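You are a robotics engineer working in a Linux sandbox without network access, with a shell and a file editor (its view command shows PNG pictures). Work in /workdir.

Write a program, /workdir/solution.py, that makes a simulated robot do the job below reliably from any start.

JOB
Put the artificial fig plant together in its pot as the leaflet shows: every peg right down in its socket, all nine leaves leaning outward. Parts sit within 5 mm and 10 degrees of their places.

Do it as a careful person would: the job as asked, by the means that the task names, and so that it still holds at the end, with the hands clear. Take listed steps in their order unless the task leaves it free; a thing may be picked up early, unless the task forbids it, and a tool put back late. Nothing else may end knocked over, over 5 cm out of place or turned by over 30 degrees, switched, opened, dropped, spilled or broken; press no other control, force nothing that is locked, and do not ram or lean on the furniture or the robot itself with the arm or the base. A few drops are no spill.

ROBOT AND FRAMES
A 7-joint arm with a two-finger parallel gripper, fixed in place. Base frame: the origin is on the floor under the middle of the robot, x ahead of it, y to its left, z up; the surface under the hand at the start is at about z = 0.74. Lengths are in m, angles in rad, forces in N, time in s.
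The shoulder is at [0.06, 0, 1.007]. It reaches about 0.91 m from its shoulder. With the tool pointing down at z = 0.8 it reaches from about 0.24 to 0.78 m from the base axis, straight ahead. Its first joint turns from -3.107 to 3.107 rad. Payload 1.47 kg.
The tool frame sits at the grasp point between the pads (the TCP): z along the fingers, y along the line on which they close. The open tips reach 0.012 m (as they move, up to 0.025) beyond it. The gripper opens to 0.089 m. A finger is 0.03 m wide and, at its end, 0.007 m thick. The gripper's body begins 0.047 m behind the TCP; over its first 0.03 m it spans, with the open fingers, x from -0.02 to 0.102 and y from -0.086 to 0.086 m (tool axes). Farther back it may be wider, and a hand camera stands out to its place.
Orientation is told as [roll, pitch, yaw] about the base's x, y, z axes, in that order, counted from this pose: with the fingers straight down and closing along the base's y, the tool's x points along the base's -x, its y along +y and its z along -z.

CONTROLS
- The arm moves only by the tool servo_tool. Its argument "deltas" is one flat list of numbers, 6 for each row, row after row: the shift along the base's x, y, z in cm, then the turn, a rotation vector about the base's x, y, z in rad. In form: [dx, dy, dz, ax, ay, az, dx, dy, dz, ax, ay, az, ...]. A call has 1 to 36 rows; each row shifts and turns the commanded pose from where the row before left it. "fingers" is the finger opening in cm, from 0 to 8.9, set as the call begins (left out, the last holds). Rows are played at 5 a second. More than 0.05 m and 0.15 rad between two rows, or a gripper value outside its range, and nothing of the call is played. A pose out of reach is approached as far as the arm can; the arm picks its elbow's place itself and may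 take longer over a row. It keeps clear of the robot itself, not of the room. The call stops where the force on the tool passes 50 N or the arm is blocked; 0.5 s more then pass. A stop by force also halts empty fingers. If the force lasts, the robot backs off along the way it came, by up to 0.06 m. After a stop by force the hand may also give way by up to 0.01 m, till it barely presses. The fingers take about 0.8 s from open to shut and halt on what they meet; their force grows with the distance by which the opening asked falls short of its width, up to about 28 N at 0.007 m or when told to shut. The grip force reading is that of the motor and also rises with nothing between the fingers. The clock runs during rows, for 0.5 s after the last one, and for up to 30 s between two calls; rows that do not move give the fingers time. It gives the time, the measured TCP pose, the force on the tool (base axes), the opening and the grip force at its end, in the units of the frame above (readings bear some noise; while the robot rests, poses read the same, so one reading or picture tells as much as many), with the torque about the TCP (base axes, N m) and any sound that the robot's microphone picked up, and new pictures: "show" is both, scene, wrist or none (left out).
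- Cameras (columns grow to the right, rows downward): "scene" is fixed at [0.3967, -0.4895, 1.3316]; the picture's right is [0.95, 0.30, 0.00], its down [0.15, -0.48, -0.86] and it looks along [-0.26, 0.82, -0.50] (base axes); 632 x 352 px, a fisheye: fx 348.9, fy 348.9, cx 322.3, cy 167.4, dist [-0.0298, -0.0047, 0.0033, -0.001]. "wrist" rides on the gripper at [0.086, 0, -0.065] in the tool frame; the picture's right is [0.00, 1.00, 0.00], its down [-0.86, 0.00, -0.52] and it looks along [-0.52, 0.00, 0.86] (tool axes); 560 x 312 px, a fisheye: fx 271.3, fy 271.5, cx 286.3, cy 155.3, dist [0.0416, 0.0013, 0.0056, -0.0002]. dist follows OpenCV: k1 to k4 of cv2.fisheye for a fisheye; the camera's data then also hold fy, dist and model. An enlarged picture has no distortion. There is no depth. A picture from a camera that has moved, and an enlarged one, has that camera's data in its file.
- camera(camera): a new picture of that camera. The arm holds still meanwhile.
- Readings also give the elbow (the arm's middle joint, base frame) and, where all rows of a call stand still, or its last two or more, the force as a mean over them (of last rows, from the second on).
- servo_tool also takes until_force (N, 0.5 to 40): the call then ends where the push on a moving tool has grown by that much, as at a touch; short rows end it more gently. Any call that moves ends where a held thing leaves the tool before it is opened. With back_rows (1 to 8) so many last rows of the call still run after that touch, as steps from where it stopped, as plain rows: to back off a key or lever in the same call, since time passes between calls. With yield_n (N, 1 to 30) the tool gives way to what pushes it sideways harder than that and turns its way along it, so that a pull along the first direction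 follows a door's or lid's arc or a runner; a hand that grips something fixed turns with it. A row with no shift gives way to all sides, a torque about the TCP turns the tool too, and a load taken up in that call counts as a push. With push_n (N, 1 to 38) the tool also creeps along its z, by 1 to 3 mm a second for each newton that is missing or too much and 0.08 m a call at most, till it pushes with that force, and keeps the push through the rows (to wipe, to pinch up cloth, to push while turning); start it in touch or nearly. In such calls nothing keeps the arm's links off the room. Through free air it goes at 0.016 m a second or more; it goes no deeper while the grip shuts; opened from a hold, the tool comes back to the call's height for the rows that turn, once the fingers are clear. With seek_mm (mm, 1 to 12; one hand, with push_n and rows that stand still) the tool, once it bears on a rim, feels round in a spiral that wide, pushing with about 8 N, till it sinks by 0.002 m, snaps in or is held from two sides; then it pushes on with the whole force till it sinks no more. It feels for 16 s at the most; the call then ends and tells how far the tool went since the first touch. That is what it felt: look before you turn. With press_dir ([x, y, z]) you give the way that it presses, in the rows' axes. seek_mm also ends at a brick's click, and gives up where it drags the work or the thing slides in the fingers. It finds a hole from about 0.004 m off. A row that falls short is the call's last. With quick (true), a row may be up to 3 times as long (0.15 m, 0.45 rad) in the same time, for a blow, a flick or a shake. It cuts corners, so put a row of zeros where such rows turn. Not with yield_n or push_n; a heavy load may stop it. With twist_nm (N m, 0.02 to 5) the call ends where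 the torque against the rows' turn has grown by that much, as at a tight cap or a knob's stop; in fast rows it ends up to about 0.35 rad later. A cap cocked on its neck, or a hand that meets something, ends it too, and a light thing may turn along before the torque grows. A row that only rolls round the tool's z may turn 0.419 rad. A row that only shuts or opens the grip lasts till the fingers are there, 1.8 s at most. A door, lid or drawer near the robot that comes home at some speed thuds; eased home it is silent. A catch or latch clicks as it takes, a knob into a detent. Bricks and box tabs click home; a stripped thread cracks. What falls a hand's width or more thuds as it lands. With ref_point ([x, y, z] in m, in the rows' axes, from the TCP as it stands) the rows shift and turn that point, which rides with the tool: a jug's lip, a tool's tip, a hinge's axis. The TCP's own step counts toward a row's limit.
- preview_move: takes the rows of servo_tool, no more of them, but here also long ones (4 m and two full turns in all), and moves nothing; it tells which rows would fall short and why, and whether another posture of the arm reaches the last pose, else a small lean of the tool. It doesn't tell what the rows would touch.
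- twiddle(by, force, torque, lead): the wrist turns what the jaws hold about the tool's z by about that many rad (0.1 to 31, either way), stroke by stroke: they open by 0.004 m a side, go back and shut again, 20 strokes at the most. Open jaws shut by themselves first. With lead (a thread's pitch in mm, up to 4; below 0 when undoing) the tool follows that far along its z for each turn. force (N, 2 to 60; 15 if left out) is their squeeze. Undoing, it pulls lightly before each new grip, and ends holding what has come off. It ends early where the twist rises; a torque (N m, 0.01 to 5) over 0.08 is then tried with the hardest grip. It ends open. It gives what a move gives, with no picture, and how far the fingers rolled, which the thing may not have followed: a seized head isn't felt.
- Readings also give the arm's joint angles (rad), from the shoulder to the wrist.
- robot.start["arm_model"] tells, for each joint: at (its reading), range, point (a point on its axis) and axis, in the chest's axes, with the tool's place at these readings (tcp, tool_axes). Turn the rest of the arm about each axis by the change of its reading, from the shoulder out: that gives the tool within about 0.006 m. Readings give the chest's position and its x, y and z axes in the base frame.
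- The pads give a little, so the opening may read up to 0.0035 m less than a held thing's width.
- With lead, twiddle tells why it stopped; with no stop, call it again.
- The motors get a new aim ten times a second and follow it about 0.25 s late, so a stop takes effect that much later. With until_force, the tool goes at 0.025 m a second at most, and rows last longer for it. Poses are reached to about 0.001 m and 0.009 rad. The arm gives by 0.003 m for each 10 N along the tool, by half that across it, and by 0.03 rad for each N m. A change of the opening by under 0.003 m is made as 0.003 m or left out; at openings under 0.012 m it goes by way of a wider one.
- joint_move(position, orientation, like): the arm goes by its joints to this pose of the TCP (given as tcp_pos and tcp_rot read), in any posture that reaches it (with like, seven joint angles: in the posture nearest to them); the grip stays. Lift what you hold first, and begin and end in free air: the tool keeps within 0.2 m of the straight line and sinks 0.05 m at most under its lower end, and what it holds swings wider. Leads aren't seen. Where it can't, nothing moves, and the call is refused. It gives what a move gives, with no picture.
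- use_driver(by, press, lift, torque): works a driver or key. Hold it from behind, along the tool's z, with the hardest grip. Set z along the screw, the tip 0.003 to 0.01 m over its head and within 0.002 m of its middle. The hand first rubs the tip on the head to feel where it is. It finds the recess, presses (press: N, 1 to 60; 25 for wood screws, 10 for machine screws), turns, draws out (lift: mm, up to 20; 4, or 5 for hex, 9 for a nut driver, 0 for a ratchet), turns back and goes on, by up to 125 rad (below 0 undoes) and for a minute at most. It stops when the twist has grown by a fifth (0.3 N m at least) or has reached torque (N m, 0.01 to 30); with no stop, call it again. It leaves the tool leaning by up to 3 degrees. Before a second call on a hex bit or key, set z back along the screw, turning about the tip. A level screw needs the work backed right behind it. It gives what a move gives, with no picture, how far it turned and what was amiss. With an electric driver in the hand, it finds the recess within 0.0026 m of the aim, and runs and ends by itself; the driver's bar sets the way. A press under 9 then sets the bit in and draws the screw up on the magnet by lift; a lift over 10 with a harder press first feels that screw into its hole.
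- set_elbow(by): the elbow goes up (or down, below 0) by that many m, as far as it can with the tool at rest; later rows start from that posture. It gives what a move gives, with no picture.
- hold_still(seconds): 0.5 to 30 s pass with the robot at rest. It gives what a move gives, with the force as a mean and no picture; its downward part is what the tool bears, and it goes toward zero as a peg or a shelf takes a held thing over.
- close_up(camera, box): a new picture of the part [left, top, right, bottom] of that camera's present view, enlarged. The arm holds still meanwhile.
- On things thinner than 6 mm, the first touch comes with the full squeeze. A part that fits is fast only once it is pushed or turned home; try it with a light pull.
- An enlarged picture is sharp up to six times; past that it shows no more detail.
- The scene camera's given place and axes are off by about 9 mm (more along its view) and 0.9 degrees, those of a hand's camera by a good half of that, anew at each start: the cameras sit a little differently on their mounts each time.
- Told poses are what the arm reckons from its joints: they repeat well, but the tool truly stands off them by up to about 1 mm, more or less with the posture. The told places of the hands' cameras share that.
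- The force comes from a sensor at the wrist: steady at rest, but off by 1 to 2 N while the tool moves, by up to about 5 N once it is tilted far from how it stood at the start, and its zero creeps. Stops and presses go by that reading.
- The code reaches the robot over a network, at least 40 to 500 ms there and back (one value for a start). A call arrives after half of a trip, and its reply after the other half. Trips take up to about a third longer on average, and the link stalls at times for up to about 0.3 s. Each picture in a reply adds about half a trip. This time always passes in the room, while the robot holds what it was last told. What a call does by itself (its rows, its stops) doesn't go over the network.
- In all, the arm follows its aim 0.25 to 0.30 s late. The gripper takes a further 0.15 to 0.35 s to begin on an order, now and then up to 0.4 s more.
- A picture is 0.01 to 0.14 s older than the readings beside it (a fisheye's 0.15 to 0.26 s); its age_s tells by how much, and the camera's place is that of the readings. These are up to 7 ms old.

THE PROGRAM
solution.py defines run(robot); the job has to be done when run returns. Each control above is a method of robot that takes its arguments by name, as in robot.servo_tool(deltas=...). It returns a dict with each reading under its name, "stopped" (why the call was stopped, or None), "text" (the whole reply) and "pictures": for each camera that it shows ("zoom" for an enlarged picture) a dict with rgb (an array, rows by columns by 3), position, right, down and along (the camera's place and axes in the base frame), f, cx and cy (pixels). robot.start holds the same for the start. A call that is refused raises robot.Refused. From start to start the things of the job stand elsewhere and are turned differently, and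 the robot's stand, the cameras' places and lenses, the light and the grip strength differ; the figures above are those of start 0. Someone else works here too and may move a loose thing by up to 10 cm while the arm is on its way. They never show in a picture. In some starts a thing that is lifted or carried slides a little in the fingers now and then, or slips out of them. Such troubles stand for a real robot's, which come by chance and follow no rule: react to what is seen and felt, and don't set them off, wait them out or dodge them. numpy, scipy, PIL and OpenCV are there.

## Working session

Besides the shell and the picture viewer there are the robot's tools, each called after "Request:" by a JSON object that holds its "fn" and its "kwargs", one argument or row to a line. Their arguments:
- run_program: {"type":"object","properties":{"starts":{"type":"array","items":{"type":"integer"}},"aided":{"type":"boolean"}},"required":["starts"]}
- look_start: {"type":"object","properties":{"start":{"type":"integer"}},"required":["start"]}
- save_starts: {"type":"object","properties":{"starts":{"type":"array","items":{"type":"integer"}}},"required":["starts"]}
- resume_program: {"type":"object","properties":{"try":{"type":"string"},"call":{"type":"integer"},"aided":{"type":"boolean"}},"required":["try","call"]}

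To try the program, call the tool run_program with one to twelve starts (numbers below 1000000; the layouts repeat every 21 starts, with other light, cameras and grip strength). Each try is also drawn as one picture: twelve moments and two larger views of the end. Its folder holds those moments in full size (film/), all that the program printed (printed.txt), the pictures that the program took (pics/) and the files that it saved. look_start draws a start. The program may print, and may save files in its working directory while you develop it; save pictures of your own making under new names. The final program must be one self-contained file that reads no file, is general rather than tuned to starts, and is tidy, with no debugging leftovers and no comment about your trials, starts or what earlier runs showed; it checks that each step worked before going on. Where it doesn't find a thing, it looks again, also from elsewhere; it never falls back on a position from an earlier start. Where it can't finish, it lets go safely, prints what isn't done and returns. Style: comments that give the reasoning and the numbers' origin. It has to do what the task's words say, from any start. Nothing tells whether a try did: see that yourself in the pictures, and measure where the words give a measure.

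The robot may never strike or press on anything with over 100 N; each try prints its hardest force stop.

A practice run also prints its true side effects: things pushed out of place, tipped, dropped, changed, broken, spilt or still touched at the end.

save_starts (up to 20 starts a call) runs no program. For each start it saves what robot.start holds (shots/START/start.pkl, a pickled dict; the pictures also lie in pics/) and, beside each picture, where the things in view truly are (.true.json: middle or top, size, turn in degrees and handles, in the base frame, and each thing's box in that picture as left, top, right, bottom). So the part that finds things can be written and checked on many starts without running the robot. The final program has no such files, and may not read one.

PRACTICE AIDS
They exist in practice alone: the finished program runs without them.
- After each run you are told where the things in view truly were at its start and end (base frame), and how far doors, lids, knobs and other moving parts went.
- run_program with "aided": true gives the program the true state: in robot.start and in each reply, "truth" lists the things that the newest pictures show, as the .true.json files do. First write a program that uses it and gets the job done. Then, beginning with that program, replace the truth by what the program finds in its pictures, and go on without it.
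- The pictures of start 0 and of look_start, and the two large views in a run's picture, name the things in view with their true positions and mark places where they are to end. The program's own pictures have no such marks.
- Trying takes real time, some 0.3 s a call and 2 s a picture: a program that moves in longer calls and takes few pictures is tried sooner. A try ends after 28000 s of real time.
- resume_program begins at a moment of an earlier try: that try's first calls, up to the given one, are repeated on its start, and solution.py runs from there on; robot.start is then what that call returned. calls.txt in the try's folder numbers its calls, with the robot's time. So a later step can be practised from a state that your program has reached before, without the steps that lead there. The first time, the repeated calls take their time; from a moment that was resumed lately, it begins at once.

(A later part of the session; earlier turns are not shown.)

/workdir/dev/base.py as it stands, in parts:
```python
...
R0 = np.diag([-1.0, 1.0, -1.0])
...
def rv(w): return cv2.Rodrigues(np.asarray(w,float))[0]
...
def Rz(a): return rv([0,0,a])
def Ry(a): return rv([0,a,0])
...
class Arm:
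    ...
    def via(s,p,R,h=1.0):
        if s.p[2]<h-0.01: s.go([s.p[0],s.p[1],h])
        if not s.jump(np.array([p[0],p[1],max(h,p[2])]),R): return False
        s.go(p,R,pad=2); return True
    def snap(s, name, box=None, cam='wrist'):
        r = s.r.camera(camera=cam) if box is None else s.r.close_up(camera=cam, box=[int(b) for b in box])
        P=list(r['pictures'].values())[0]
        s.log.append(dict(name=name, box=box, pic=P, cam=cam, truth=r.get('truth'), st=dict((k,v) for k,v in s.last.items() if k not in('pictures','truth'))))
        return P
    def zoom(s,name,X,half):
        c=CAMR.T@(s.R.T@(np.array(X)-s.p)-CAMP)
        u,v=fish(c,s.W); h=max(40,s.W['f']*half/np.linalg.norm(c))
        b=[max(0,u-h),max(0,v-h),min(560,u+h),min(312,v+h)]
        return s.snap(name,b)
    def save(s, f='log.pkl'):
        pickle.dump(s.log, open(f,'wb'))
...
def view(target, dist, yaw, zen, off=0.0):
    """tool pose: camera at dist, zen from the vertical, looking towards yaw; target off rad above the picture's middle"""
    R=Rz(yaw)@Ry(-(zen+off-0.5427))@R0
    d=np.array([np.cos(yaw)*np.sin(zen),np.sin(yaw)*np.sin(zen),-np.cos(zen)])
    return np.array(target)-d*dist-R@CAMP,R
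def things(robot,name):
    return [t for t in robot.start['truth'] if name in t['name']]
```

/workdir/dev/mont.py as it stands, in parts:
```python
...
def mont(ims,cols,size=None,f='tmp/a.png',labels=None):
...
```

View /workdir/tmp/a.png

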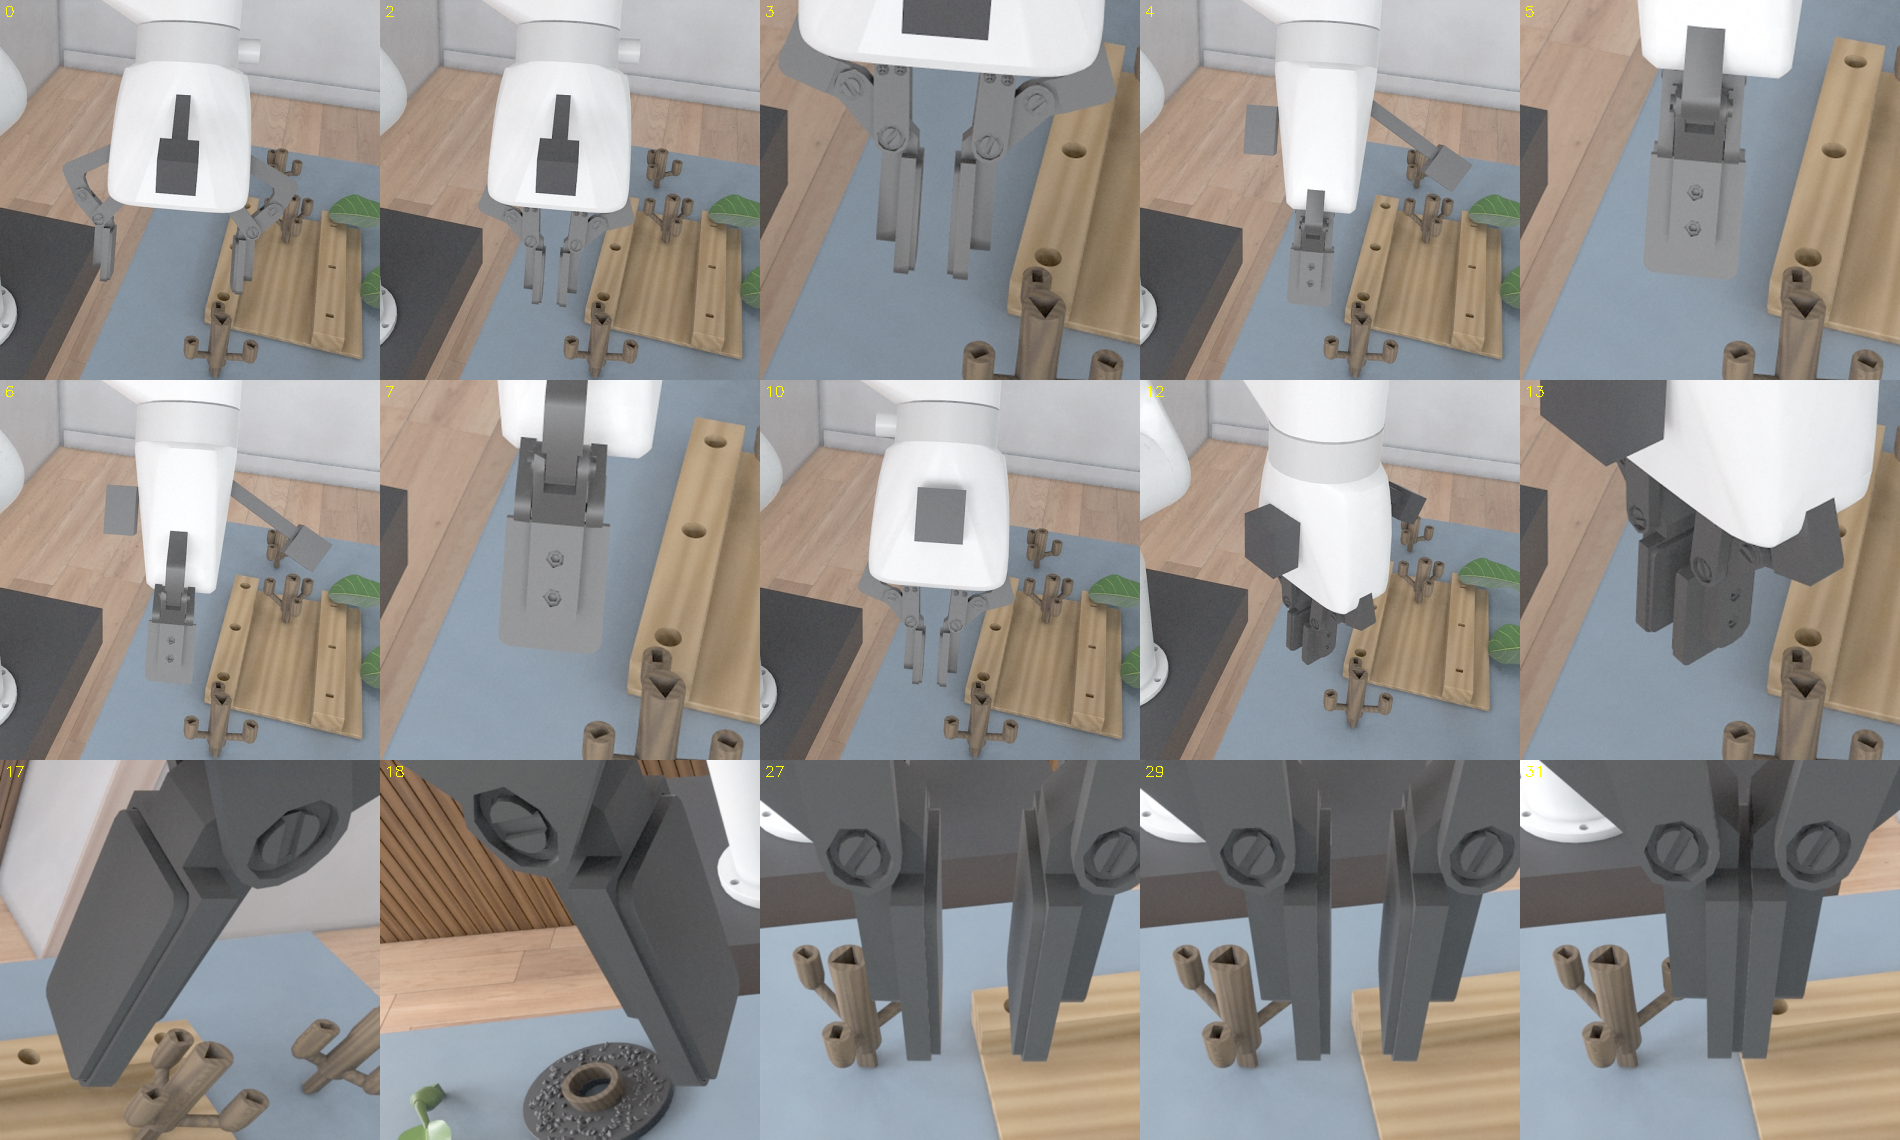

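```bash
cd /workdir; cat > dev/eng.py <<'E'
import numpy as np, cv2
from scipy.spatial.transform import Rotation as Rot
from base import rv, logR, Rz, Ry, Rx, R0, rpy2R
MM=1e-3
def T_(R=np.eye(3),p=(0,0,0)):
    T=np.eye(4); T[:3,:3]=R; T[:3,3]=p; return T
def inv(T): return T_(T[:3,:3].T,-T[:3,:3].T@T[:3,3])
def tf(T,X): return X@T[:3,:3].T+T[:3,3]
def twist(v): return T_(rv(v[3:]),v[:3])
def unit(v): return v/(np.linalg.norm(v,axis=-1,keepdims=True)+1e-18)
def circle(r,n=24):
    a=np.arange(n)*2*np.pi/n; return r*np.c_[np.cos(a),np.sin(a)]
def polygon(c,n=24):
    c=np.array(c,float); k=n//len(c)
    return np.concatenate([a+(b-a)*np.arange(k)[:,None]/k for a,b in zip(c,np.roll(c,-1,0))])
def rect(a,b,n=24): return np.roll(polygon([(a/2,b/2),(-a/2,b/2),(-a/2,-b/2),(a/2,-b/2)],n),n//8,0)
def loft(rings,T=np.eye(4)):
    return tf(T,np.array([np.c_[xy,np.full(len(xy),z)] for xy,z in rings])),True
def lathe(prof,n=24,T=np.eye(4)): return loft([(circle(max(r,0.01),n),z) for r,z in prof],T)
def tube(path,n=12):
    """path rows x,z,r in the xz plane"""
    path=np.array(path,float); t=unit(np.gradient(path[:,:2],axis=0)); c=circle(1,n)
    rings=[np.c_[x+r*c[:,0]*tz,r*c[:,1],z-r*c[:,0]*tx] for (x,z,r),(tx,tz) in zip(path,t)]
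    cap=lambda g:g.mean(0)+(g-g.mean(0))*0.01
    return np.array([cap(rings[0])]+rings+[cap(rings[-1])]),True
def box(lo,hi):
    xy=np.array([(lo[0],lo[1]),(hi[0],lo[1]),(hi[0],hi[1]),(lo[0],hi[1])],float); c=xy.mean(0)+(xy-xy.mean(0))*0.001
    return loft([(c,lo[2]),(xy,lo[2]),(xy,hi[2]),(c,hi[2])])
def moved(piece,T): return tf(T,piece[0]),piece[1]
class Shape:
    def __init__(s,pieces):
        tri=[];E=[];N=[];tag=[];two=[];ttag=[]
        for k,(G,closed) in enumerate(pieces):
            G=G*MM
            if closed: G=np.concatenate([G,G[:,:1]],1)
            a,b,c,d=G[:-1,:-1],G[:-1,1:],G[1:,1:],G[1:,:-1]
            n=unit(np.cross(c-a,d-b))
            t=np.concatenate([np.stack([a,b,c],2).reshape(-1,3,3),np.stack([a,c,d],2).reshape(-1,3,3)])
            tri.append(t); two.append(np.full(len(t),not closed)); ttag.append(np.full(len(t),k))
            nr=np.concatenate([n[:1]*0,n,n[:1]*0]); nc=np.concatenate([n[:,-1:],n],1) if closed else np.concatenate([n[:,:1]*0,n,n[:,:1]*0],1)
            m=nc.shape[1]-1
            for A,B,n1,n2 in ((G[:,:-1],G[:,1:],nr[:-1],nr[1:]),(G[:-1,:m],G[1:,:m],nc[:,:-1],nc[:,1:])):
                e=np.stack([A,B],2).reshape(-1,2,3); E.append(e); N.append(np.stack([n1,n2],2).reshape(-1,2,3)); tag.append(np.full(len(e),k))
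        s.tri=np.concatenate(tri); s.two=np.concatenate(two); s.E=np.concatenate(E); s.N=np.concatenate(N); s.tag=np.concatenate(tag); s.ttag=np.concatenate(ttag)
        s.open=np.array([not c for _,c in pieces])[s.tag]
        s.rim=(np.abs(s.N).sum(2)==0).any(1)&s.open
        s.sharp=((s.N[:,0]*s.N[:,1]).sum(1)<0.6)&~s.open&(np.abs(s.N).sum(2)>0).all(1)
        s.tn=np.cross(s.tri[:,1]-s.tri[:,0],s.tri[:,2]-s.tri[:,0])
    def facing(s,eye):
        return s.tri[(((eye-s.tri[:,0])*s.tn).sum(1)>1e-10)|s.two]
    def contour(s,eye,gap):
        side=np.einsum('ijk,ik->ij',s.N,eye-s.E.mean(1))
        sil=side[:,0]*side[:,1]<0
        i=np.flatnonzero(sil|s.rim|s.sharp&(side>0).any(1))
        L=np.linalg.norm(s.E[i,1]-s.E[i,0],axis=1); cum=np.cumsum(L)
        t=np.arange(gap/2,cum[-1],gap); j=np.searchsorted(cum,t); f=1-(cum[j]-t)/L[j]; i=i[j]
        return i,f,(sil|s.rim)[i]
    def at(s,i,f): return s.E[i,0]+(s.E[i,1]-s.E[i,0])*f[:,None]
def hidden(X,tri,eps=3e-4):
    """camera-frame points hidden by camera-frame triangles"""
    tri=tri[(tri[:,:,2]>0.003).all(1)]
    a,b,c=tri[:,0],tri[:,1],tri[:,2]; n=np.cross(b-a,c-a); d=(n*a).sum(1); sg=np.sign(d)[:,None]
    Xf=X.astype(np.float32); f=lambda v:(v*sg).astype(np.float32).T
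    ins=(Xf@f(np.cross(a,b))>0)&(Xf@f(np.cross(b,c))>0)&(Xf@f(np.cross(c,a))>0)
    k=(1-eps/np.linalg.norm(X,axis=1)).astype(np.float32)
    return (ins&((Xf@f(n))*k[:,None]>np.abs(d).astype(np.float32))).any(1)
class View:
    def __init__(s,P):
        s.rgb=P['rgb']; R=np.array([P['right'],P['down'],P['along']]).T; u,_,v=np.linalg.svd(R)
        s.told=T_(u@v,P['position']); s.f=P['f']; s.fy=P.get('fy',P['f']); s.c=np.array([P['cx'],P['cy']]); s.k=P.get('dist')
        s.img=cv2.GaussianBlur(np.sqrt(s.rgb.astype(np.float32)/255),(0,0),0.8)
    def px(s,X):
        if s.k is None: xy=X[...,:2]/np.maximum(X[...,2:],1e-4)
        else:
            r=np.hypot(X[...,0],X[...,1])+1e-12; t=np.arctan2(r,X[...,2]); t2=t*t; k=s.k
            xy=X[...,:2]*(t*(1+t2*(k[0]+t2*(k[1]+t2*(k[2]+t2*k[3]))))/r)[...,None]
        return xy*[s.f,s.fy]+s.c
    def inside(s,u,m=2): return (u[...,0]>m)&(u[...,1]>m)&(u[...,0]<s.rgb.shape[1]-1-m)&(u[...,1]<s.rgb.shape[0]-1-m)
def sample(img,u): return cv2.remap(img,u[...,0].astype(np.float32),u[...,1].astype(np.float32),cv2.INTER_LINEAR,borderMode=cv2.BORDER_REPLICATE)
def match(view,C,shape,L,gap,occ=None):
    """C: model -> camera. returns edge ids, fractions, normals, target pixels, strength"""
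    eye=inv(C)[:3,3]; i,f,sil=shape.contour(eye,gap)
    X=tf(C,shape.at(i,f)); u=view.px(X); tri=tf(C,shape.facing(eye))
    if occ is not None: tri=np.concatenate([tri,occ])
    ok=view.inside(u,3); i,f,X,u,sil=i[ok],f[ok],X[ok],u[ok],sil[ok]
    if len(i)==0: return None
    ok=~hidden(X,tri); i,f,X,u,sil=i[ok],f[ok],X[ok],u[ok],sil[ok]
    if len(i)==0: return None
    t=unit(view.px(X+unit(shape.E[i,1]-shape.E[i,0])@C[:3,:3].T*1e-4)-u); n=np.c_[-t[:,1],t[:,0]]
    s=np.arange(-L-2,L+2.01,0.5 if L<6 else 1.0); h=s[1]-s[0]
    prof=sum(sample(view.img,u[:,None]+n[:,None]*s[:,None]+t[:,None]*o) for o in (-1.5,0,1.5))/3
    k=int(round(1/h)); g=np.linalg.norm(prof[:,2*k:]-prof[:,:-2*k],axis=2); s=s[k:-k]
    peak=(g[:,1:-1]>=g[:,:-2])&(g[:,1:-1]>g[:,2:])
    sc=peak*np.minimum(g[:,1:-1],0.03+0.3*g[:,1:-1])*np.exp(-0.5*(s[1:-1]/(0.7*L))**2)
    j=sc.argmax(1)+1; r=np.arange(len(j)); a,b,c=g[r,j-1],g[r,j],g[r,j+1]
    d=s[j]+h*np.clip(0.5*(a-c)/np.minimum(a-2*b+c,-1e-9),-1,1)
    w=np.clip((b-0.012)/0.03,0,1)*(sc.max(1)>0)
    return dict(i=i,f=f,n=n,u=u,tgt=u+n*d[:,None],w=w,d=d,sil=sil)
def draw(view,C,shape,occ=None,z=1,img=None,col=(255,0,0),gap=4e-4):
    im=cv2.resize((255*(view.rgb/255.)**0.7).astype(np.uint8),None,fx=z,fy=z,interpolation=cv2.INTER_CUBIC) if img is None else img
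    m=match(view,C,shape,2,gap,occ)
    if m:
        for u in m['u']:
            x,y=np.round((u+0.5)*z-0.5).astype(int); im[y,x]=col
            if z>1: im[y:y+2,x:x+2]=col
    return im
def lsq(views,params,build,poses,free,Ls,gap=8e-4,prior=None,verbose=True,step=None):
    """params: dict name->float. build(params)->{key:Shape}; poses(params,k)->[(key,C)] for view k"""
    for L in Ls:
        sh=build(params); M=[]
        for k,v in enumerate(views):
            ps=poses(params,k)
            for e,(key,C) in enumerate(ps):
                oc=[tf(C2,sh[k2].facing(inv(C2)[:3,3])) for e2,(k2,C2) in enumerate(ps) if e2!=e]
                m=match(v,C,sh[key],L,gap,np.concatenate(oc) if oc else None)
                if m: M.append((k,e,m))
        def res(p,sh):
            out=[];cache={}
            for k,e,m in M:
                if k not in cache: cache[k]=poses(p,k)
                key,C=cache[k][e]; out.append(((views[k].px(tf(C,sh[key].at(m['i'],m['f'])))-m['tgt'])*m['n']).sum(1))
            return np.concatenate(out)
        r=res(params,sh); w0=np.concatenate([m['w'] for _,_,m in M]); J=[]
        for nme in free:
            p=dict(params); p[nme]+=0.01; J.append((res(p,sh if nme[0]=='_' else build(p))-r)/0.01)
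        J=np.array(J).T; x=np.zeros(len(free)); c=max(0.5,L/4)
        pw=np.array([prior[n][1]**-2 if prior and n in prior else 0 for n in free]); p0=np.array([prior[n][0]-params[n] if prior and n in prior else 0 for n in free])
        for it in range(6):
            w=w0/(1+((r+J@x)/c)**2)**(1 if it<2 else 2)
            x=np.linalg.solve(J.T@(w[:,None]*J)+np.diag(pw+0.5),-J.T@(w*r)+pw*p0)
        for nme,dx in zip(free,x): params[nme]+=dx
        e=r+J@x
        if verbose: print('L',L,'n',len(r),'med',np.round(np.median(np.abs(e[w0>0.5])),3),'inl',np.round((np.abs(e[w0>0.5])<1).mean(),2))
    return params
SIX=('x','y','z','a','b','c')
def six(p,n): return twist(np.array([p.get(f'_{n}.{k}',0) for k in SIX])*np.r_[[MM]*3,[np.pi/180]*3])
def add6(p,n,v=(0,)*6):
    for k,x in zip(SIX,v): p[f'_{n}.{k}']=float(x)
    return [f'_{n}.{k}' for k in SIX]
def get6(p,n): return np.round([p.get(f'_{n}.{k}',0) for k in SIX],2)
E
cat > dev/models.py <<'E'
from eng import *
D=np.radians
def tri(R,n=24): return polygon(circle(R,3),n)
def cuttri(a,R):
    "triangle with inradius a, corners cut at R"
    h=(2*a-R)/np.sqrt(3); pts=[]
    for k in range(3):
        r=Rz(k*2*np.pi/3)[:2,:2]; pts+=[r@[R,-h],r@[R,h]]
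    return np.array(pts)
def trunk(p,turn,round_hole=False):
    H,r0,r1=p['H'],p['r0'],p['r1']; b=p['bev']
    hole=circle(p['hole']) if round_hole else tri(p['hole'])
    body=loft([(circle(0.01),0),(circle(r0-p['bev0']),0),(circle(r0),p['bevz']),(circle(r1),H-b),(circle(r1-b),H),(hole,H),(hole,H-17),(hole*0.001,H-17)])
    pg=cuttri(p['pa'],p['pR']); L=p['pL']
    peg=loft([(pg*0.001,-L),(pg*p['pk'],-L),(pg,-L+p['pc']),(pg,0.0)])
    out=[body,peg]; z=p['cz']; c=p['cr']; h=rect(p['sa'],p['sb'])
    cup=loft([(circle(0.01),z-p['cl']),(circle(p['cr0']),z-p['cl']),(circle(c),z-p['ct']),(circle(c),z-b),(circle(c-b),z),(h,z),(h,z-15),(h*0.001,z-15)],T_(p=(p['R'],0,0)))
    arm=tube([(6,p['az0'],p['ar0']),(p['R']-2,p['az1'],p['ar1'])])
    for k in range(3):
        T=T_(Rz(D(turn+120*k))); out+=[moved(cup,T),moved(arm,T)]
    return Shape(out)
TR=dict(H=68,r0=9.5,r1=9.5,bev=0.5,bev0=1,bevz=1.5,hole=7.7,pa=3.4,pR=6,pL=16,pk=0.85,pc=1,cz=50,cr=6.75,sa=8.4,sb=5.2,cl=22,cr0=4.5,ct=16,R=36,az0=12,az1=30,ar0=3.4,ar1=3.2)
def pot(p):
    h=tri(p['hole'])
    return Shape([loft([(circle(0.01,48),0),(circle(p['r0'],48),0),(circle(p['r1'],48),p['H']-p['b']),(circle(p['r1']-p['b'],48),p['H']),(circle(p['ri'],48),p['H']),(circle(p['rf'],48),p['zf']),(circle(1,48),p['zf'])]),
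        loft([(circle(p['br']),p['zf']),(circle(p['br']),p['bz']),(h,p['bz']),(h,p['bz']-17),(h*0.001,p['bz']-17)])])
POT=dict(hole=7.7,r0=41,r1=51.5,H=89,b=0.5,ri=48.3,rf=46,zf=72,br=11,bz=87)
def gravel(p):
    return Shape([lathe([(p['ri'],0),(p['R'],0),(p['R'],p['t']),(p['ro'],p['t']),(p['ro'],p['H']),(p['ri'],p['H']),(p['ri'],0)],48)])
GR=dict(ri=12.5,R=44.5,t=6,ro=16.5,H=16)
E
cat > tmp/f1.py <<'E'
import sys,pickle; sys.path.insert(0,'dev')
from models import *; from mont import *
L=pickle.load(open('runs/005_start0/log.pkl','rb'))
idx=[0,1,2,3,4,5,6,8,9]+list(range(10,len(L)))
V=[View(L[i]['pic']) for i in idx]; kind=[L[i]['name'].split()[0] for i in idx]
p={}
for n,d in (('t',TR),('p',POT),('g',GR)): p.update({n+k:v for k,v in d.items()})
sub=lambda p,n:{k[1:]:v for k,v in p.items() if k[0]==n}
y=D(-137); base={'long':T_(Rz(y+np.pi/3),np.array([0.354,0.009,0.756])-Rz(y)@[0.009,0,0]*np.array(eval(sys.argv[1]))),'gravel':T_(p=(0.31,-0.133,0.74)),'pot':T_(Rz(D(167+float(sys.argv[2]))),(0.506,-0.116,0.74))}
he=add6(p,'he'); fr={k:add6(p,k) for k in base}
build=lambda p:{'long':trunk(sub(p,'t'),60),'pot':pot(sub(p,'p')),'gravel':gravel(sub(p,'g'))}
poses=lambda p,k:[(kind[k],inv(V[k].told@six(p,'he'))@base[kind[k]]@six(p,kind[k]))]
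sh=build(p)
mont([draw(V[k],poses(p,k)[0][1],sh[kind[k]],z=1)[::-1,::-1] for k in (0,2,3,6,9,10,14,16)],4,460)
E
python3 tmp/f1.py 1 0
```

```text
(no output)
```

View /workdir/tmp/a.png

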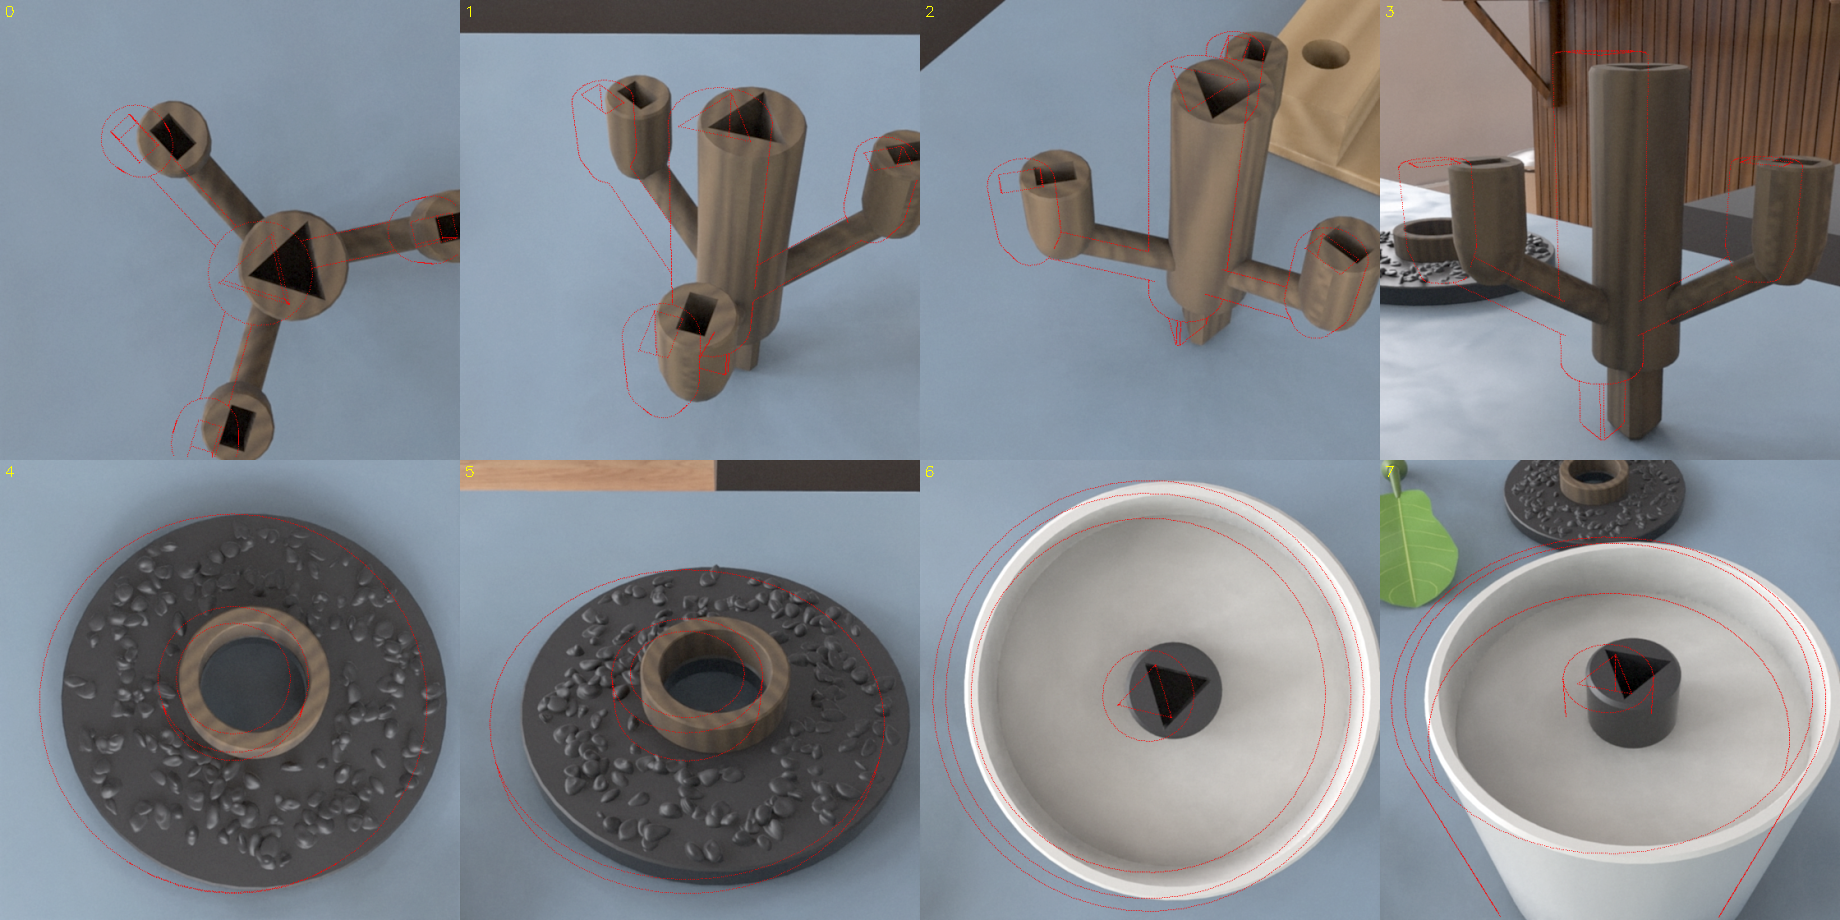

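```bash
cd /workdir; cat >> tmp/f1.py <<'E'
p['_he.x']=-5.; p['phole']=9; p['tR']=35.
pose=[n for k in fr for n in fr[k] if n[-1] in 'xyzc' and n!='_gravel.c']
lsq(V,p,build,poses,he+pose,[25,15],gap=1.5e-3)
shape=[k for k in p if k[0]!='_']; pri={k:(p[k],2.0) for k in shape}; pri['tpk']=(0.85,0.1)
lsq(V,p,build,poses,he+pose+shape,[14,10,7,5,3],prior=pri,gap=1.2e-3)
print('he',get6(p,'he'),[(k,get6(p,k)) for k in base])
pv=[]
for k in range(len(V)): pv+=add6(p,f'v{k}')
pri.update({n:(0,0.3 if n[-1] in 'xyz' else 0.05) for n in pv})
poses=lambda p,k:[(kind[k],inv(V[k].told@six(p,f'v{k}')@six(p,'he'))@base[kind[k]]@six(p,kind[k]))]
lsq(V,p,build,poses,he+pose+shape+pv,[5,3,2],prior=pri,gap=1e-3)
print('he',get6(p,'he'),[(k,get6(p,k)) for k in base])
for k in range(len(V)): print(k,get6(p,f'v{k}'))
for n in 'tpg': print({k:round(float(v),2) for k,v in sub(p,n).items()})
sh=build(p)
mont([draw(V[k],poses(p,k)[0][1],sh[kind[k]],z=1)[::-1,::-1] for k in (0,3,6,8,10,16)],3,560)
pickle.dump(p,open('tmp/p1.pkl','wb'))
E
time python3 tmp/f1.py 1 60
```

```text
L 25 n 10163 med 9.036 inl 0.07
L 15 n 10175 med 5.491 inl 0.11
L 14 n 12765 med 4.841 inl 0.12
L 10 n 12775 med 3.522 inl 0.16
L 7 n 15070 med 2.679 inl 0.21
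L 5 n 15185 med 2.007 inl 0.27
L 3 n 15179 med 1.448 inl 0.37
he [-13.11  -4.4   -1.22  -1.16   2.82   0.52] [('long', array([ 0.06,  0.57, -0.24,  0.  ,  0.  ,  0.43])), ('gravel', array([ 0.07, -0.48, -0.3 ,  0.  ,  0.  ,  0.  ])), ('pot', array([-1.12, -0.65, -0.48,  0.  ,  0.  ,  0.64]))]
L 5 n 16521 med 1.924 inl 0.3
L 3 n 16533 med 1.372 inl 0.38
L 2 n 16556 med 1.116 inl 0.46
he [-13.95  -4.51  -0.45  -1.15   3.09   0.2 ] [('long', array([0.1 , 0.64, 0.  , 0.  , 0.  , 0.95])), ('gravel', array([-0.03, -0.45, -0.46,  0.  ,  0.  ,  0.  ])), ('pot', array([-1.25, -0.7 , -0.96,  0.  ,  0.  ,  0.89]))]
0 [ 0.04 -0.03 -0.01  0.    0.01  0.  ]
1 [ 0.06 -0.11 -0.04  0.01  0.01  0.  ]
2 [-0.16  0.04 -0.02 -0.   -0.01 -0.  ]
3 [-0.16  0.04  0.05 -0.   -0.01  0.  ]
4 [ 0.06  0.1   0.08 -0.01  0.01  0.  ]
5 [-0.22  0.07  0.11 -0.01 -0.02 -0.  ]
6 [-0.06  0.07 -0.09 -0.01 -0.01 -0.  ]
7 [-0.19  0.08 -0.04 -0.01 -0.02  0.01]
8 [-0.11 -0.21  0.01  0.02 -0.01 -0.  ]
9 [ 0.06  0.01  0.02 -0.    0.01  0.  ]
10 [ 0.01  0.04 -0.06 -0.   -0.   -0.  ]
11 [ 0.04 -0.03  0.08  0.01  0.   -0.  ]
12 [ 0.05 -0.03 -0.04  0.    0.   -0.  ]
13 [-0.04  0.01  0.    0.   -0.01 -0.  ]
14 [ 0.    0.01  0.01 -0.    0.    0.  ]
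15 [ 0.15 -0.03 -0.08  0.    0.01  0.  ]
16 [ 0.1  -0.08  0.07  0.01  0.01 -0.  ]
17 [ 0.04  0.07 -0.02 -0.01  0.   -0.  ]
18 [ 0.19 -0.12 -0.01  0.01  0.02  0.  ]
19 [ 0.14  0.09 -0.01 -0.01  0.01  0.  ]
{'H': 66.88, 'r0': 8.89, 'r1': 9.07, 'bev': 0.01, 'bev0': 1.74, 'bevz': 4.36, 'hole': 7.59, 'pa': 2.27, 'pR': 5.87, 'pL': 16.09, 'pk': 0.85, 'pc': -0.83, 'cz': 49.85, 'cr': 5.95, 'sa': 7.78, 'sb': 4.42, 'cl': 22.24, 'cr0': 3.29, 'ct': 19.04, 'R': 34.98, 'az0': 13.12, 'az1': 29.13, 'ar0': 3.56, 'ar1': 4.04}
{'hole': 6.88, 'r0': 40.41, 'r1': 50.93, 'H': 88.97, 'b': -0.39, 'ri': 48.95, 'rf': 47.87, 'zf': 70.83, 'br': 10.14, 'bz': 87.78}
{'ri': 13.29, 'R': 44.24, 't': 5.33, 'ro': 16.89, 'H': 15.31}
real	0m5.120s
user	0m7.815s
sys	0m0.171s
```

View /workdir/tmp/a.png

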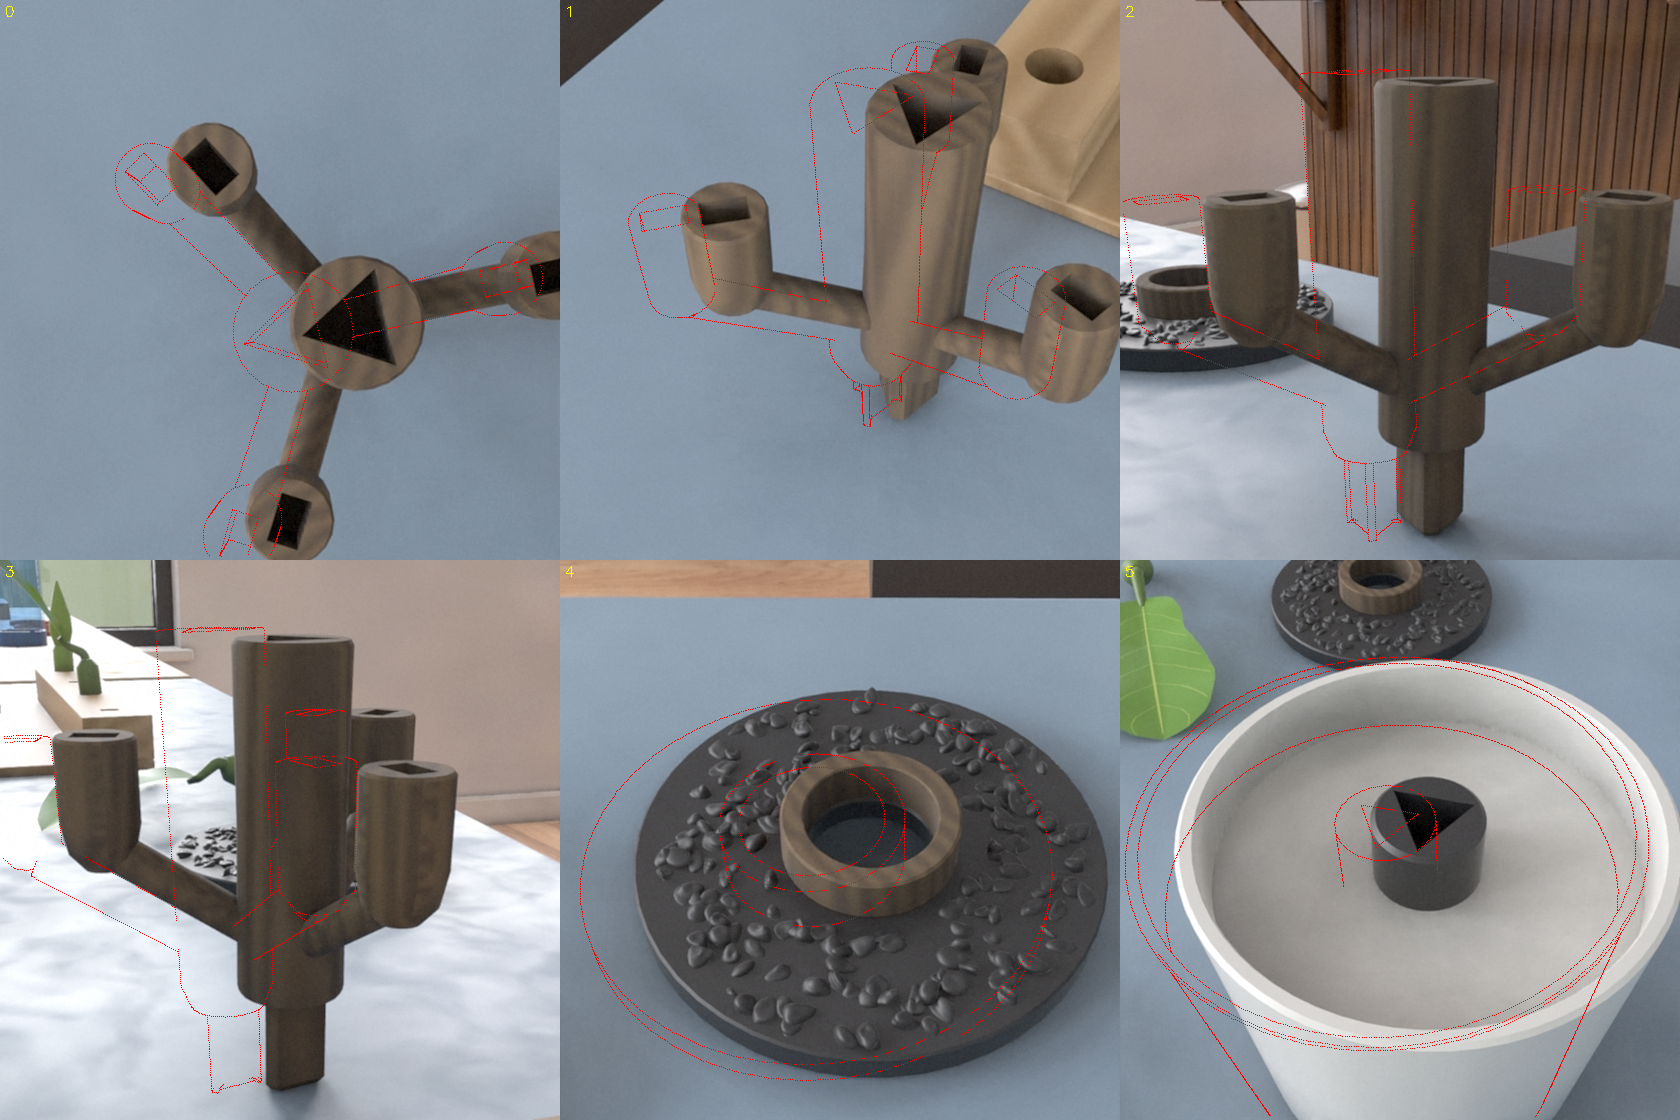

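```bash
cd /workdir; sed -i "s/p\['_he.x'\]=-5./p['_he.x']=5./; s/\[25,15\]/[20,15,12]/; s/\[14,10,7,5,3\]/[12,10,8,7,5,4,3]/" tmp/f1.py; time python3 tmp/f1.py 1 60
```

```text
L 20 n 10191 med 3.203 inl 0.19
L 15 n 10195 med 2.384 inl 0.24
L 12 n 10172 med 2.182 inl 0.26
L 12 n 12714 med 0.881 inl 0.54
L 10 n 13122 med 0.802 inl 0.59
L 8 n 13168 med 0.758 inl 0.61
L 7 n 13076 med 0.727 inl 0.64
L 5 n 13063 med 0.626 inl 0.67
L 4 n 13047 med 0.576 inl 0.7
L 3 n 13051 med 0.535 inl 0.73
he [ 4.75  0.18 -5.77 -0.01  0.52 -0.33] [('long', array([-0.35, -1.54,  2.73,  0.  ,  0.  , -0.14])), ('gravel', array([-1.55, -0.24,  0.09,  0.  ,  0.  ,  0.  ])), ('pot', array([ 1.18, -0.95,  0.55,  0.  ,  0.  ,  0.09]))]
L 5 n 15677 med 0.31 inl 0.81
L 3 n 15617 med 0.282 inl 0.85
L 2 n 15591 med 0.264 inl 0.87
he [ 4.81  0.16 -5.22 -0.04  0.51 -0.25] [('long', array([-0.39, -1.51,  2.68,  0.  ,  0.  , -0.22])), ('gravel', array([-1.49, -0.16,  0.19,  0.  ,  0.  ,  0.  ])), ('pot', array([ 1.16, -1.01,  0.85,  0.  ,  0.  , -0.08]))]
0 [-0.12  0.02 -0.05  0.03 -0.03  0.02]
1 [-0.09 -0.1   0.04 -0.   -0.02 -0.01]
2 [-0.    0.05 -0.06  0.    0.01 -0.  ]
3 [ 0.13  0.15 -0.02 -0.01  0.02 -0.03]
4 [-0.07 -0.05  0.05  0.03  0.01  0.02]
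5 [ 0.01 -0.03 -0.03 -0.02 -0.   -0.03]
6 [ 0.19  0.13  0.03 -0.    0.01 -0.  ]
7 [ 0.15 -0.08 -0.05 -0.03 -0.01  0.01]
8 [ 0.   -0.12  0.07 -0.    0.   -0.01]
9 [-0.14 -0.05 -0.09  0.03 -0.02 -0.  ]
10 [-0.01  0.02  0.11  0.02  0.    0.01]
11 [-0.19  0.05 -0.09  0.   -0.02  0.  ]
12 [-0.03 -0.04  0.19  0.03  0.01  0.01]
13 [ 0.12 -0.03 -0.13 -0.    0.01 -0.  ]
14 [-0.16 -0.03  0.42  0.   -0.    0.01]
15 [-0.03  0.04 -0.29 -0.01  0.    0.  ]
16 [-0.09  0.03 -0.03  0.01 -0.01  0.  ]
17 [ 0.2   0.14 -0.26 -0.01 -0.   -0.02]
18 [ 0.1  -0.04  0.07 -0.03  0.04  0.02]
19 [ 0.02 -0.06  0.1  -0.04 -0.   -0.  ]
{'H': 65.11, 'r0': 10.22, 'r1': 10.37, 'bev': 0.6, 'bev0': 3.04, 'bevz': 1.53, 'hole': 8.65, 'pa': 4.75, 'pR': 7.01, 'pL': 18.74, 'pk': 0.81, 'pc': 1.44, 'cz': 49.17, 'cr': 7.43, 'sa': 8.23, 'sb': 5.24, 'cl': 21.04, 'cr0': 6.2, 'ct': 15.63, 'R': 34.88, 'az0': 13.01, 'az1': 28.66, 'ar0': 3.78, 'ar1': 3.76}
{'hole': 9.85, 'r0': 42.61, 'r1': 51.88, 'H': 89.67, 'b': 3.81, 'ri': 47.63, 'rf': 46.83, 'zf': 70.93, 'br': 11.96, 'bz': 86.78}
{'ri': 12.62, 'R': 45.38, 't': 5.98, 'ro': 17.0, 'H': 15.59}
real	0m5.689s
user	0m8.902s
sys	0m0.191s
```

View /workdir/tmp/a.png

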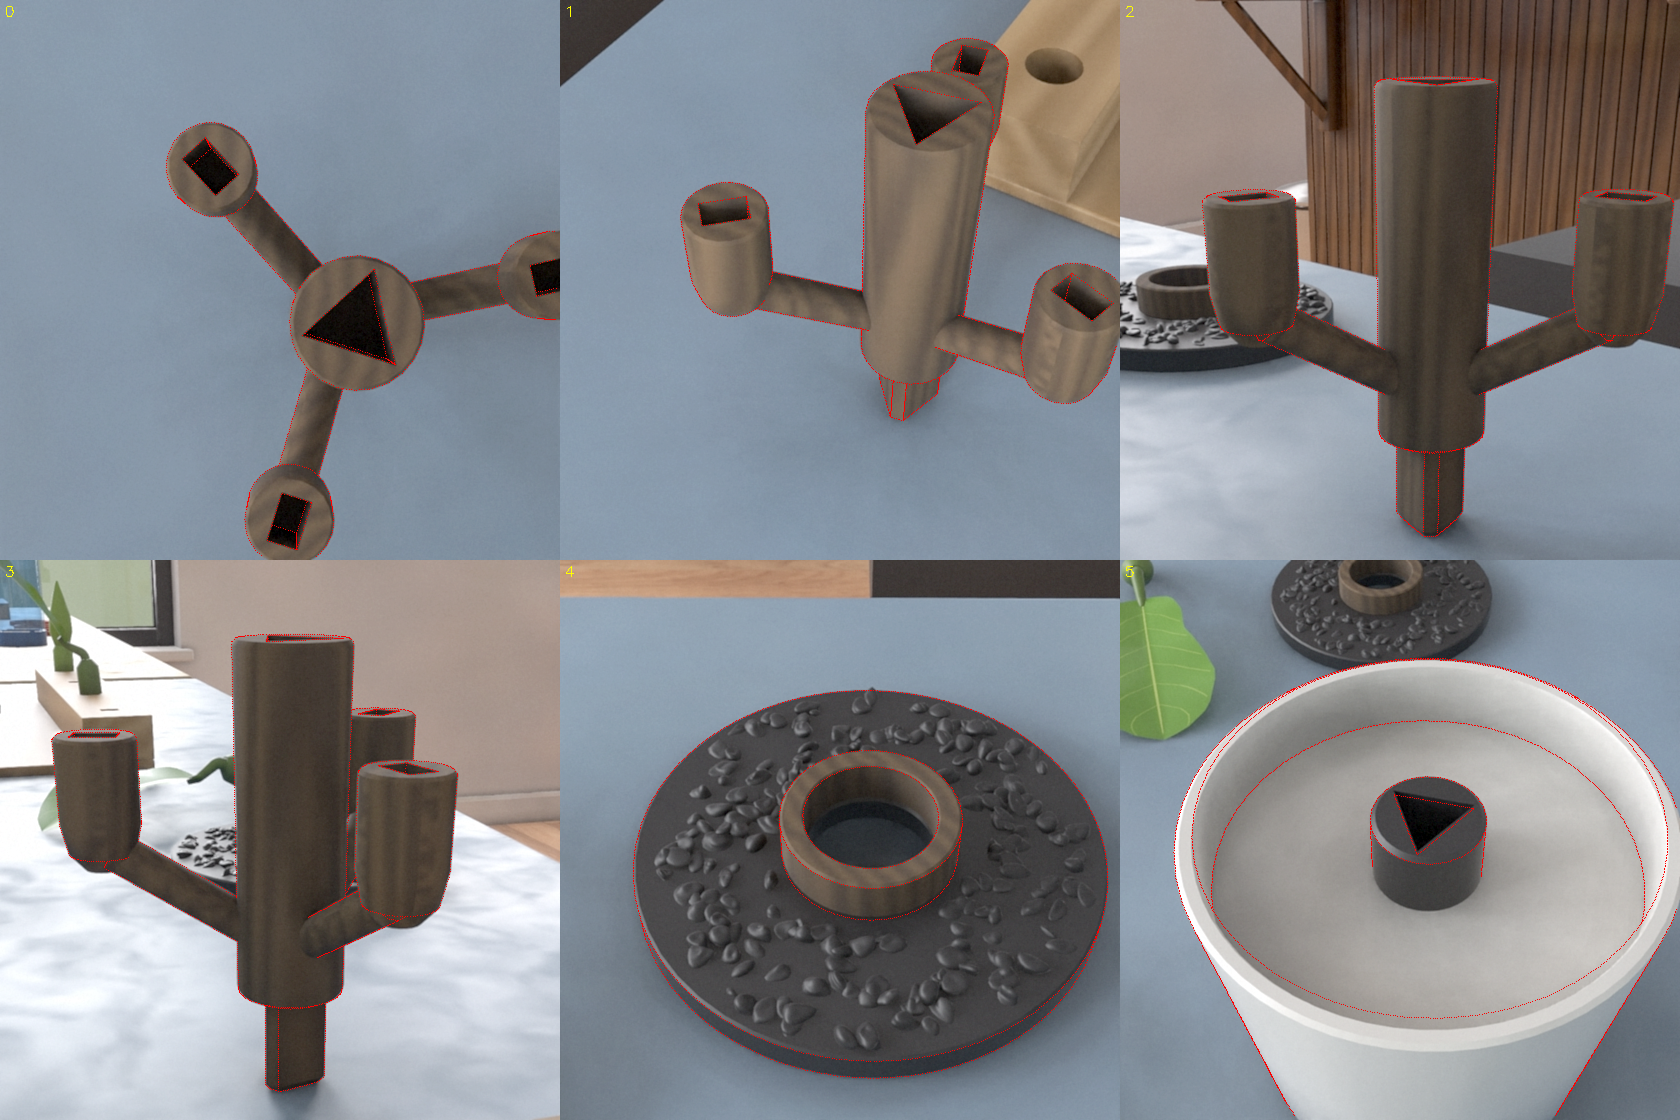

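```bash
cd /workdir; cat dev/base.py > solution.py; cat >> solution.py <<'E'
def near(robot,nm,xy):
    return min(things(robot,nm),key=lambda t:np.hypot(t['centre'][0]-xy[0],t['centre'][1]-xy[1]))
def run(robot):
    a=Arm(robot); D=np.radians; t00=time.time()
    pot=things(robot,'pot')[0]['centre']
    potv=[(0.13,170,25,0.15),(0.36,170,30,0),(0.14,80,30,0.2),(0.34,260,35,-0.2),(0.25,120,55,0.1),(0.25,230,20,0.3)]
    if abs(pot[0]-0.557)<0.003:   # 12
        jobs=[('pot',pot,0.06,potv),('short trunk',(0.394,0.14),0.05,[(0.15,150,35,0.1),(0.32,200,40,0)]),
              ('medium trunk',(0.362,0.442),0.05,[(0.15,200,35,0.1),(0.32,150,40,0)]),
              ('small',(0.436,-0.1),0.07,[(0.17,236,10,0.2),(0.18,146,45,0),(0.2,-40,50,0),(0.2,56,60,-0.1),(0.2,236,60,-0.1),(0.2,-40,78,-0.25)]),
              ('medium plastic',(0.557,-0.371),0.08,[(0.2,115,10,0.2),(0.2,25,45,0),(0.2,205,45,0),(0.22,115,60,-0.1)]),
              ('medium plastic',(0.609,-0.245),0.08,[(0.2,172,10,0.2),(0.2,82,45,0),(0.2,262,45,0),(0.22,82,75,-0.25),(0.2,20,55,0)])]
    else:
        jobs=[('pot',pot,0.06,potv),('long trunk',(0.354,0.009),0.05,[(0.16,150,35,0.1),(0.32,200,40,0),(0.16,60,40,0.1),(0.32,270,50,0)]),
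              ('gravel',(0.31,-0.133),0.05,[(0.13,150,35,0.1),(0.32,100,30,0)]),
              ('bud',(0.348,-0.54),0.04,[(0.17,90,40,0.1),(0.2,120,75,-0.2),(0.2,200,60,-0.1),(0.2,20,60,-0.1)]),
              ('small',(0.372,-0.411),0.07,[(0.2,160,20,0.1),(0.2,90,70,-0.2),(0.2,270,70,-0.2),(0.2,20,55,0)]),
              ('medium plastic',(0.509,-0.441),0.08,[(0.22,160,20,0.1),(0.22,90,70,-0.2),(0.22,270,70,-0.2),(0.22,20,55,0)]),
              ('holder',(0.425,0.205),0.15,[(0.36,180,25,0.1),(0.36,110,45,0.1),(0.36,260,45,0.1)])]
    for nm,xy,half,vs in jobs:
        t=near(robot,nm,xy); X=np.array(t['centre'])
        if nm=='pot': X[2]=0.82
        for d,y,z,o in vs:
            p,R=view(X,d,D(y),D(z),o)
            if a.via(p,R,0.93):
                a.zoom(nm,X,half); a.log[-1]['t']=t
                if nm in('small','medium plastic'):
                    sx,_,sz=t['size']; Rl=Rz(D(t['yaw']))@Ry(D(t['tilt']))
                    a.zoom(nm+' stem',X+Rl@np.array([-sx/2+0.008,0,-sz/2+0.025]),0.032); a.log[-1]['t']=t
    a.snap('w8.9',(80,190,200,310)); a.snap('w8.9',(360,190,480,310))
    if abs(pot[0]-0.557)>0.003:
        X=np.array([0.419,-0.443,0.753])
        for d,y,z,o in [(0.36,160,25,0.1),(0.36,70,45,0.1),(0.36,240,45,0.1)]:
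            p,R=view(X,d,D(y),D(z),o)
            if a.via(p,R,0.93): a.zoom('holder2',X,0.15)
    a.save()
E
```

```text
(no output)
```

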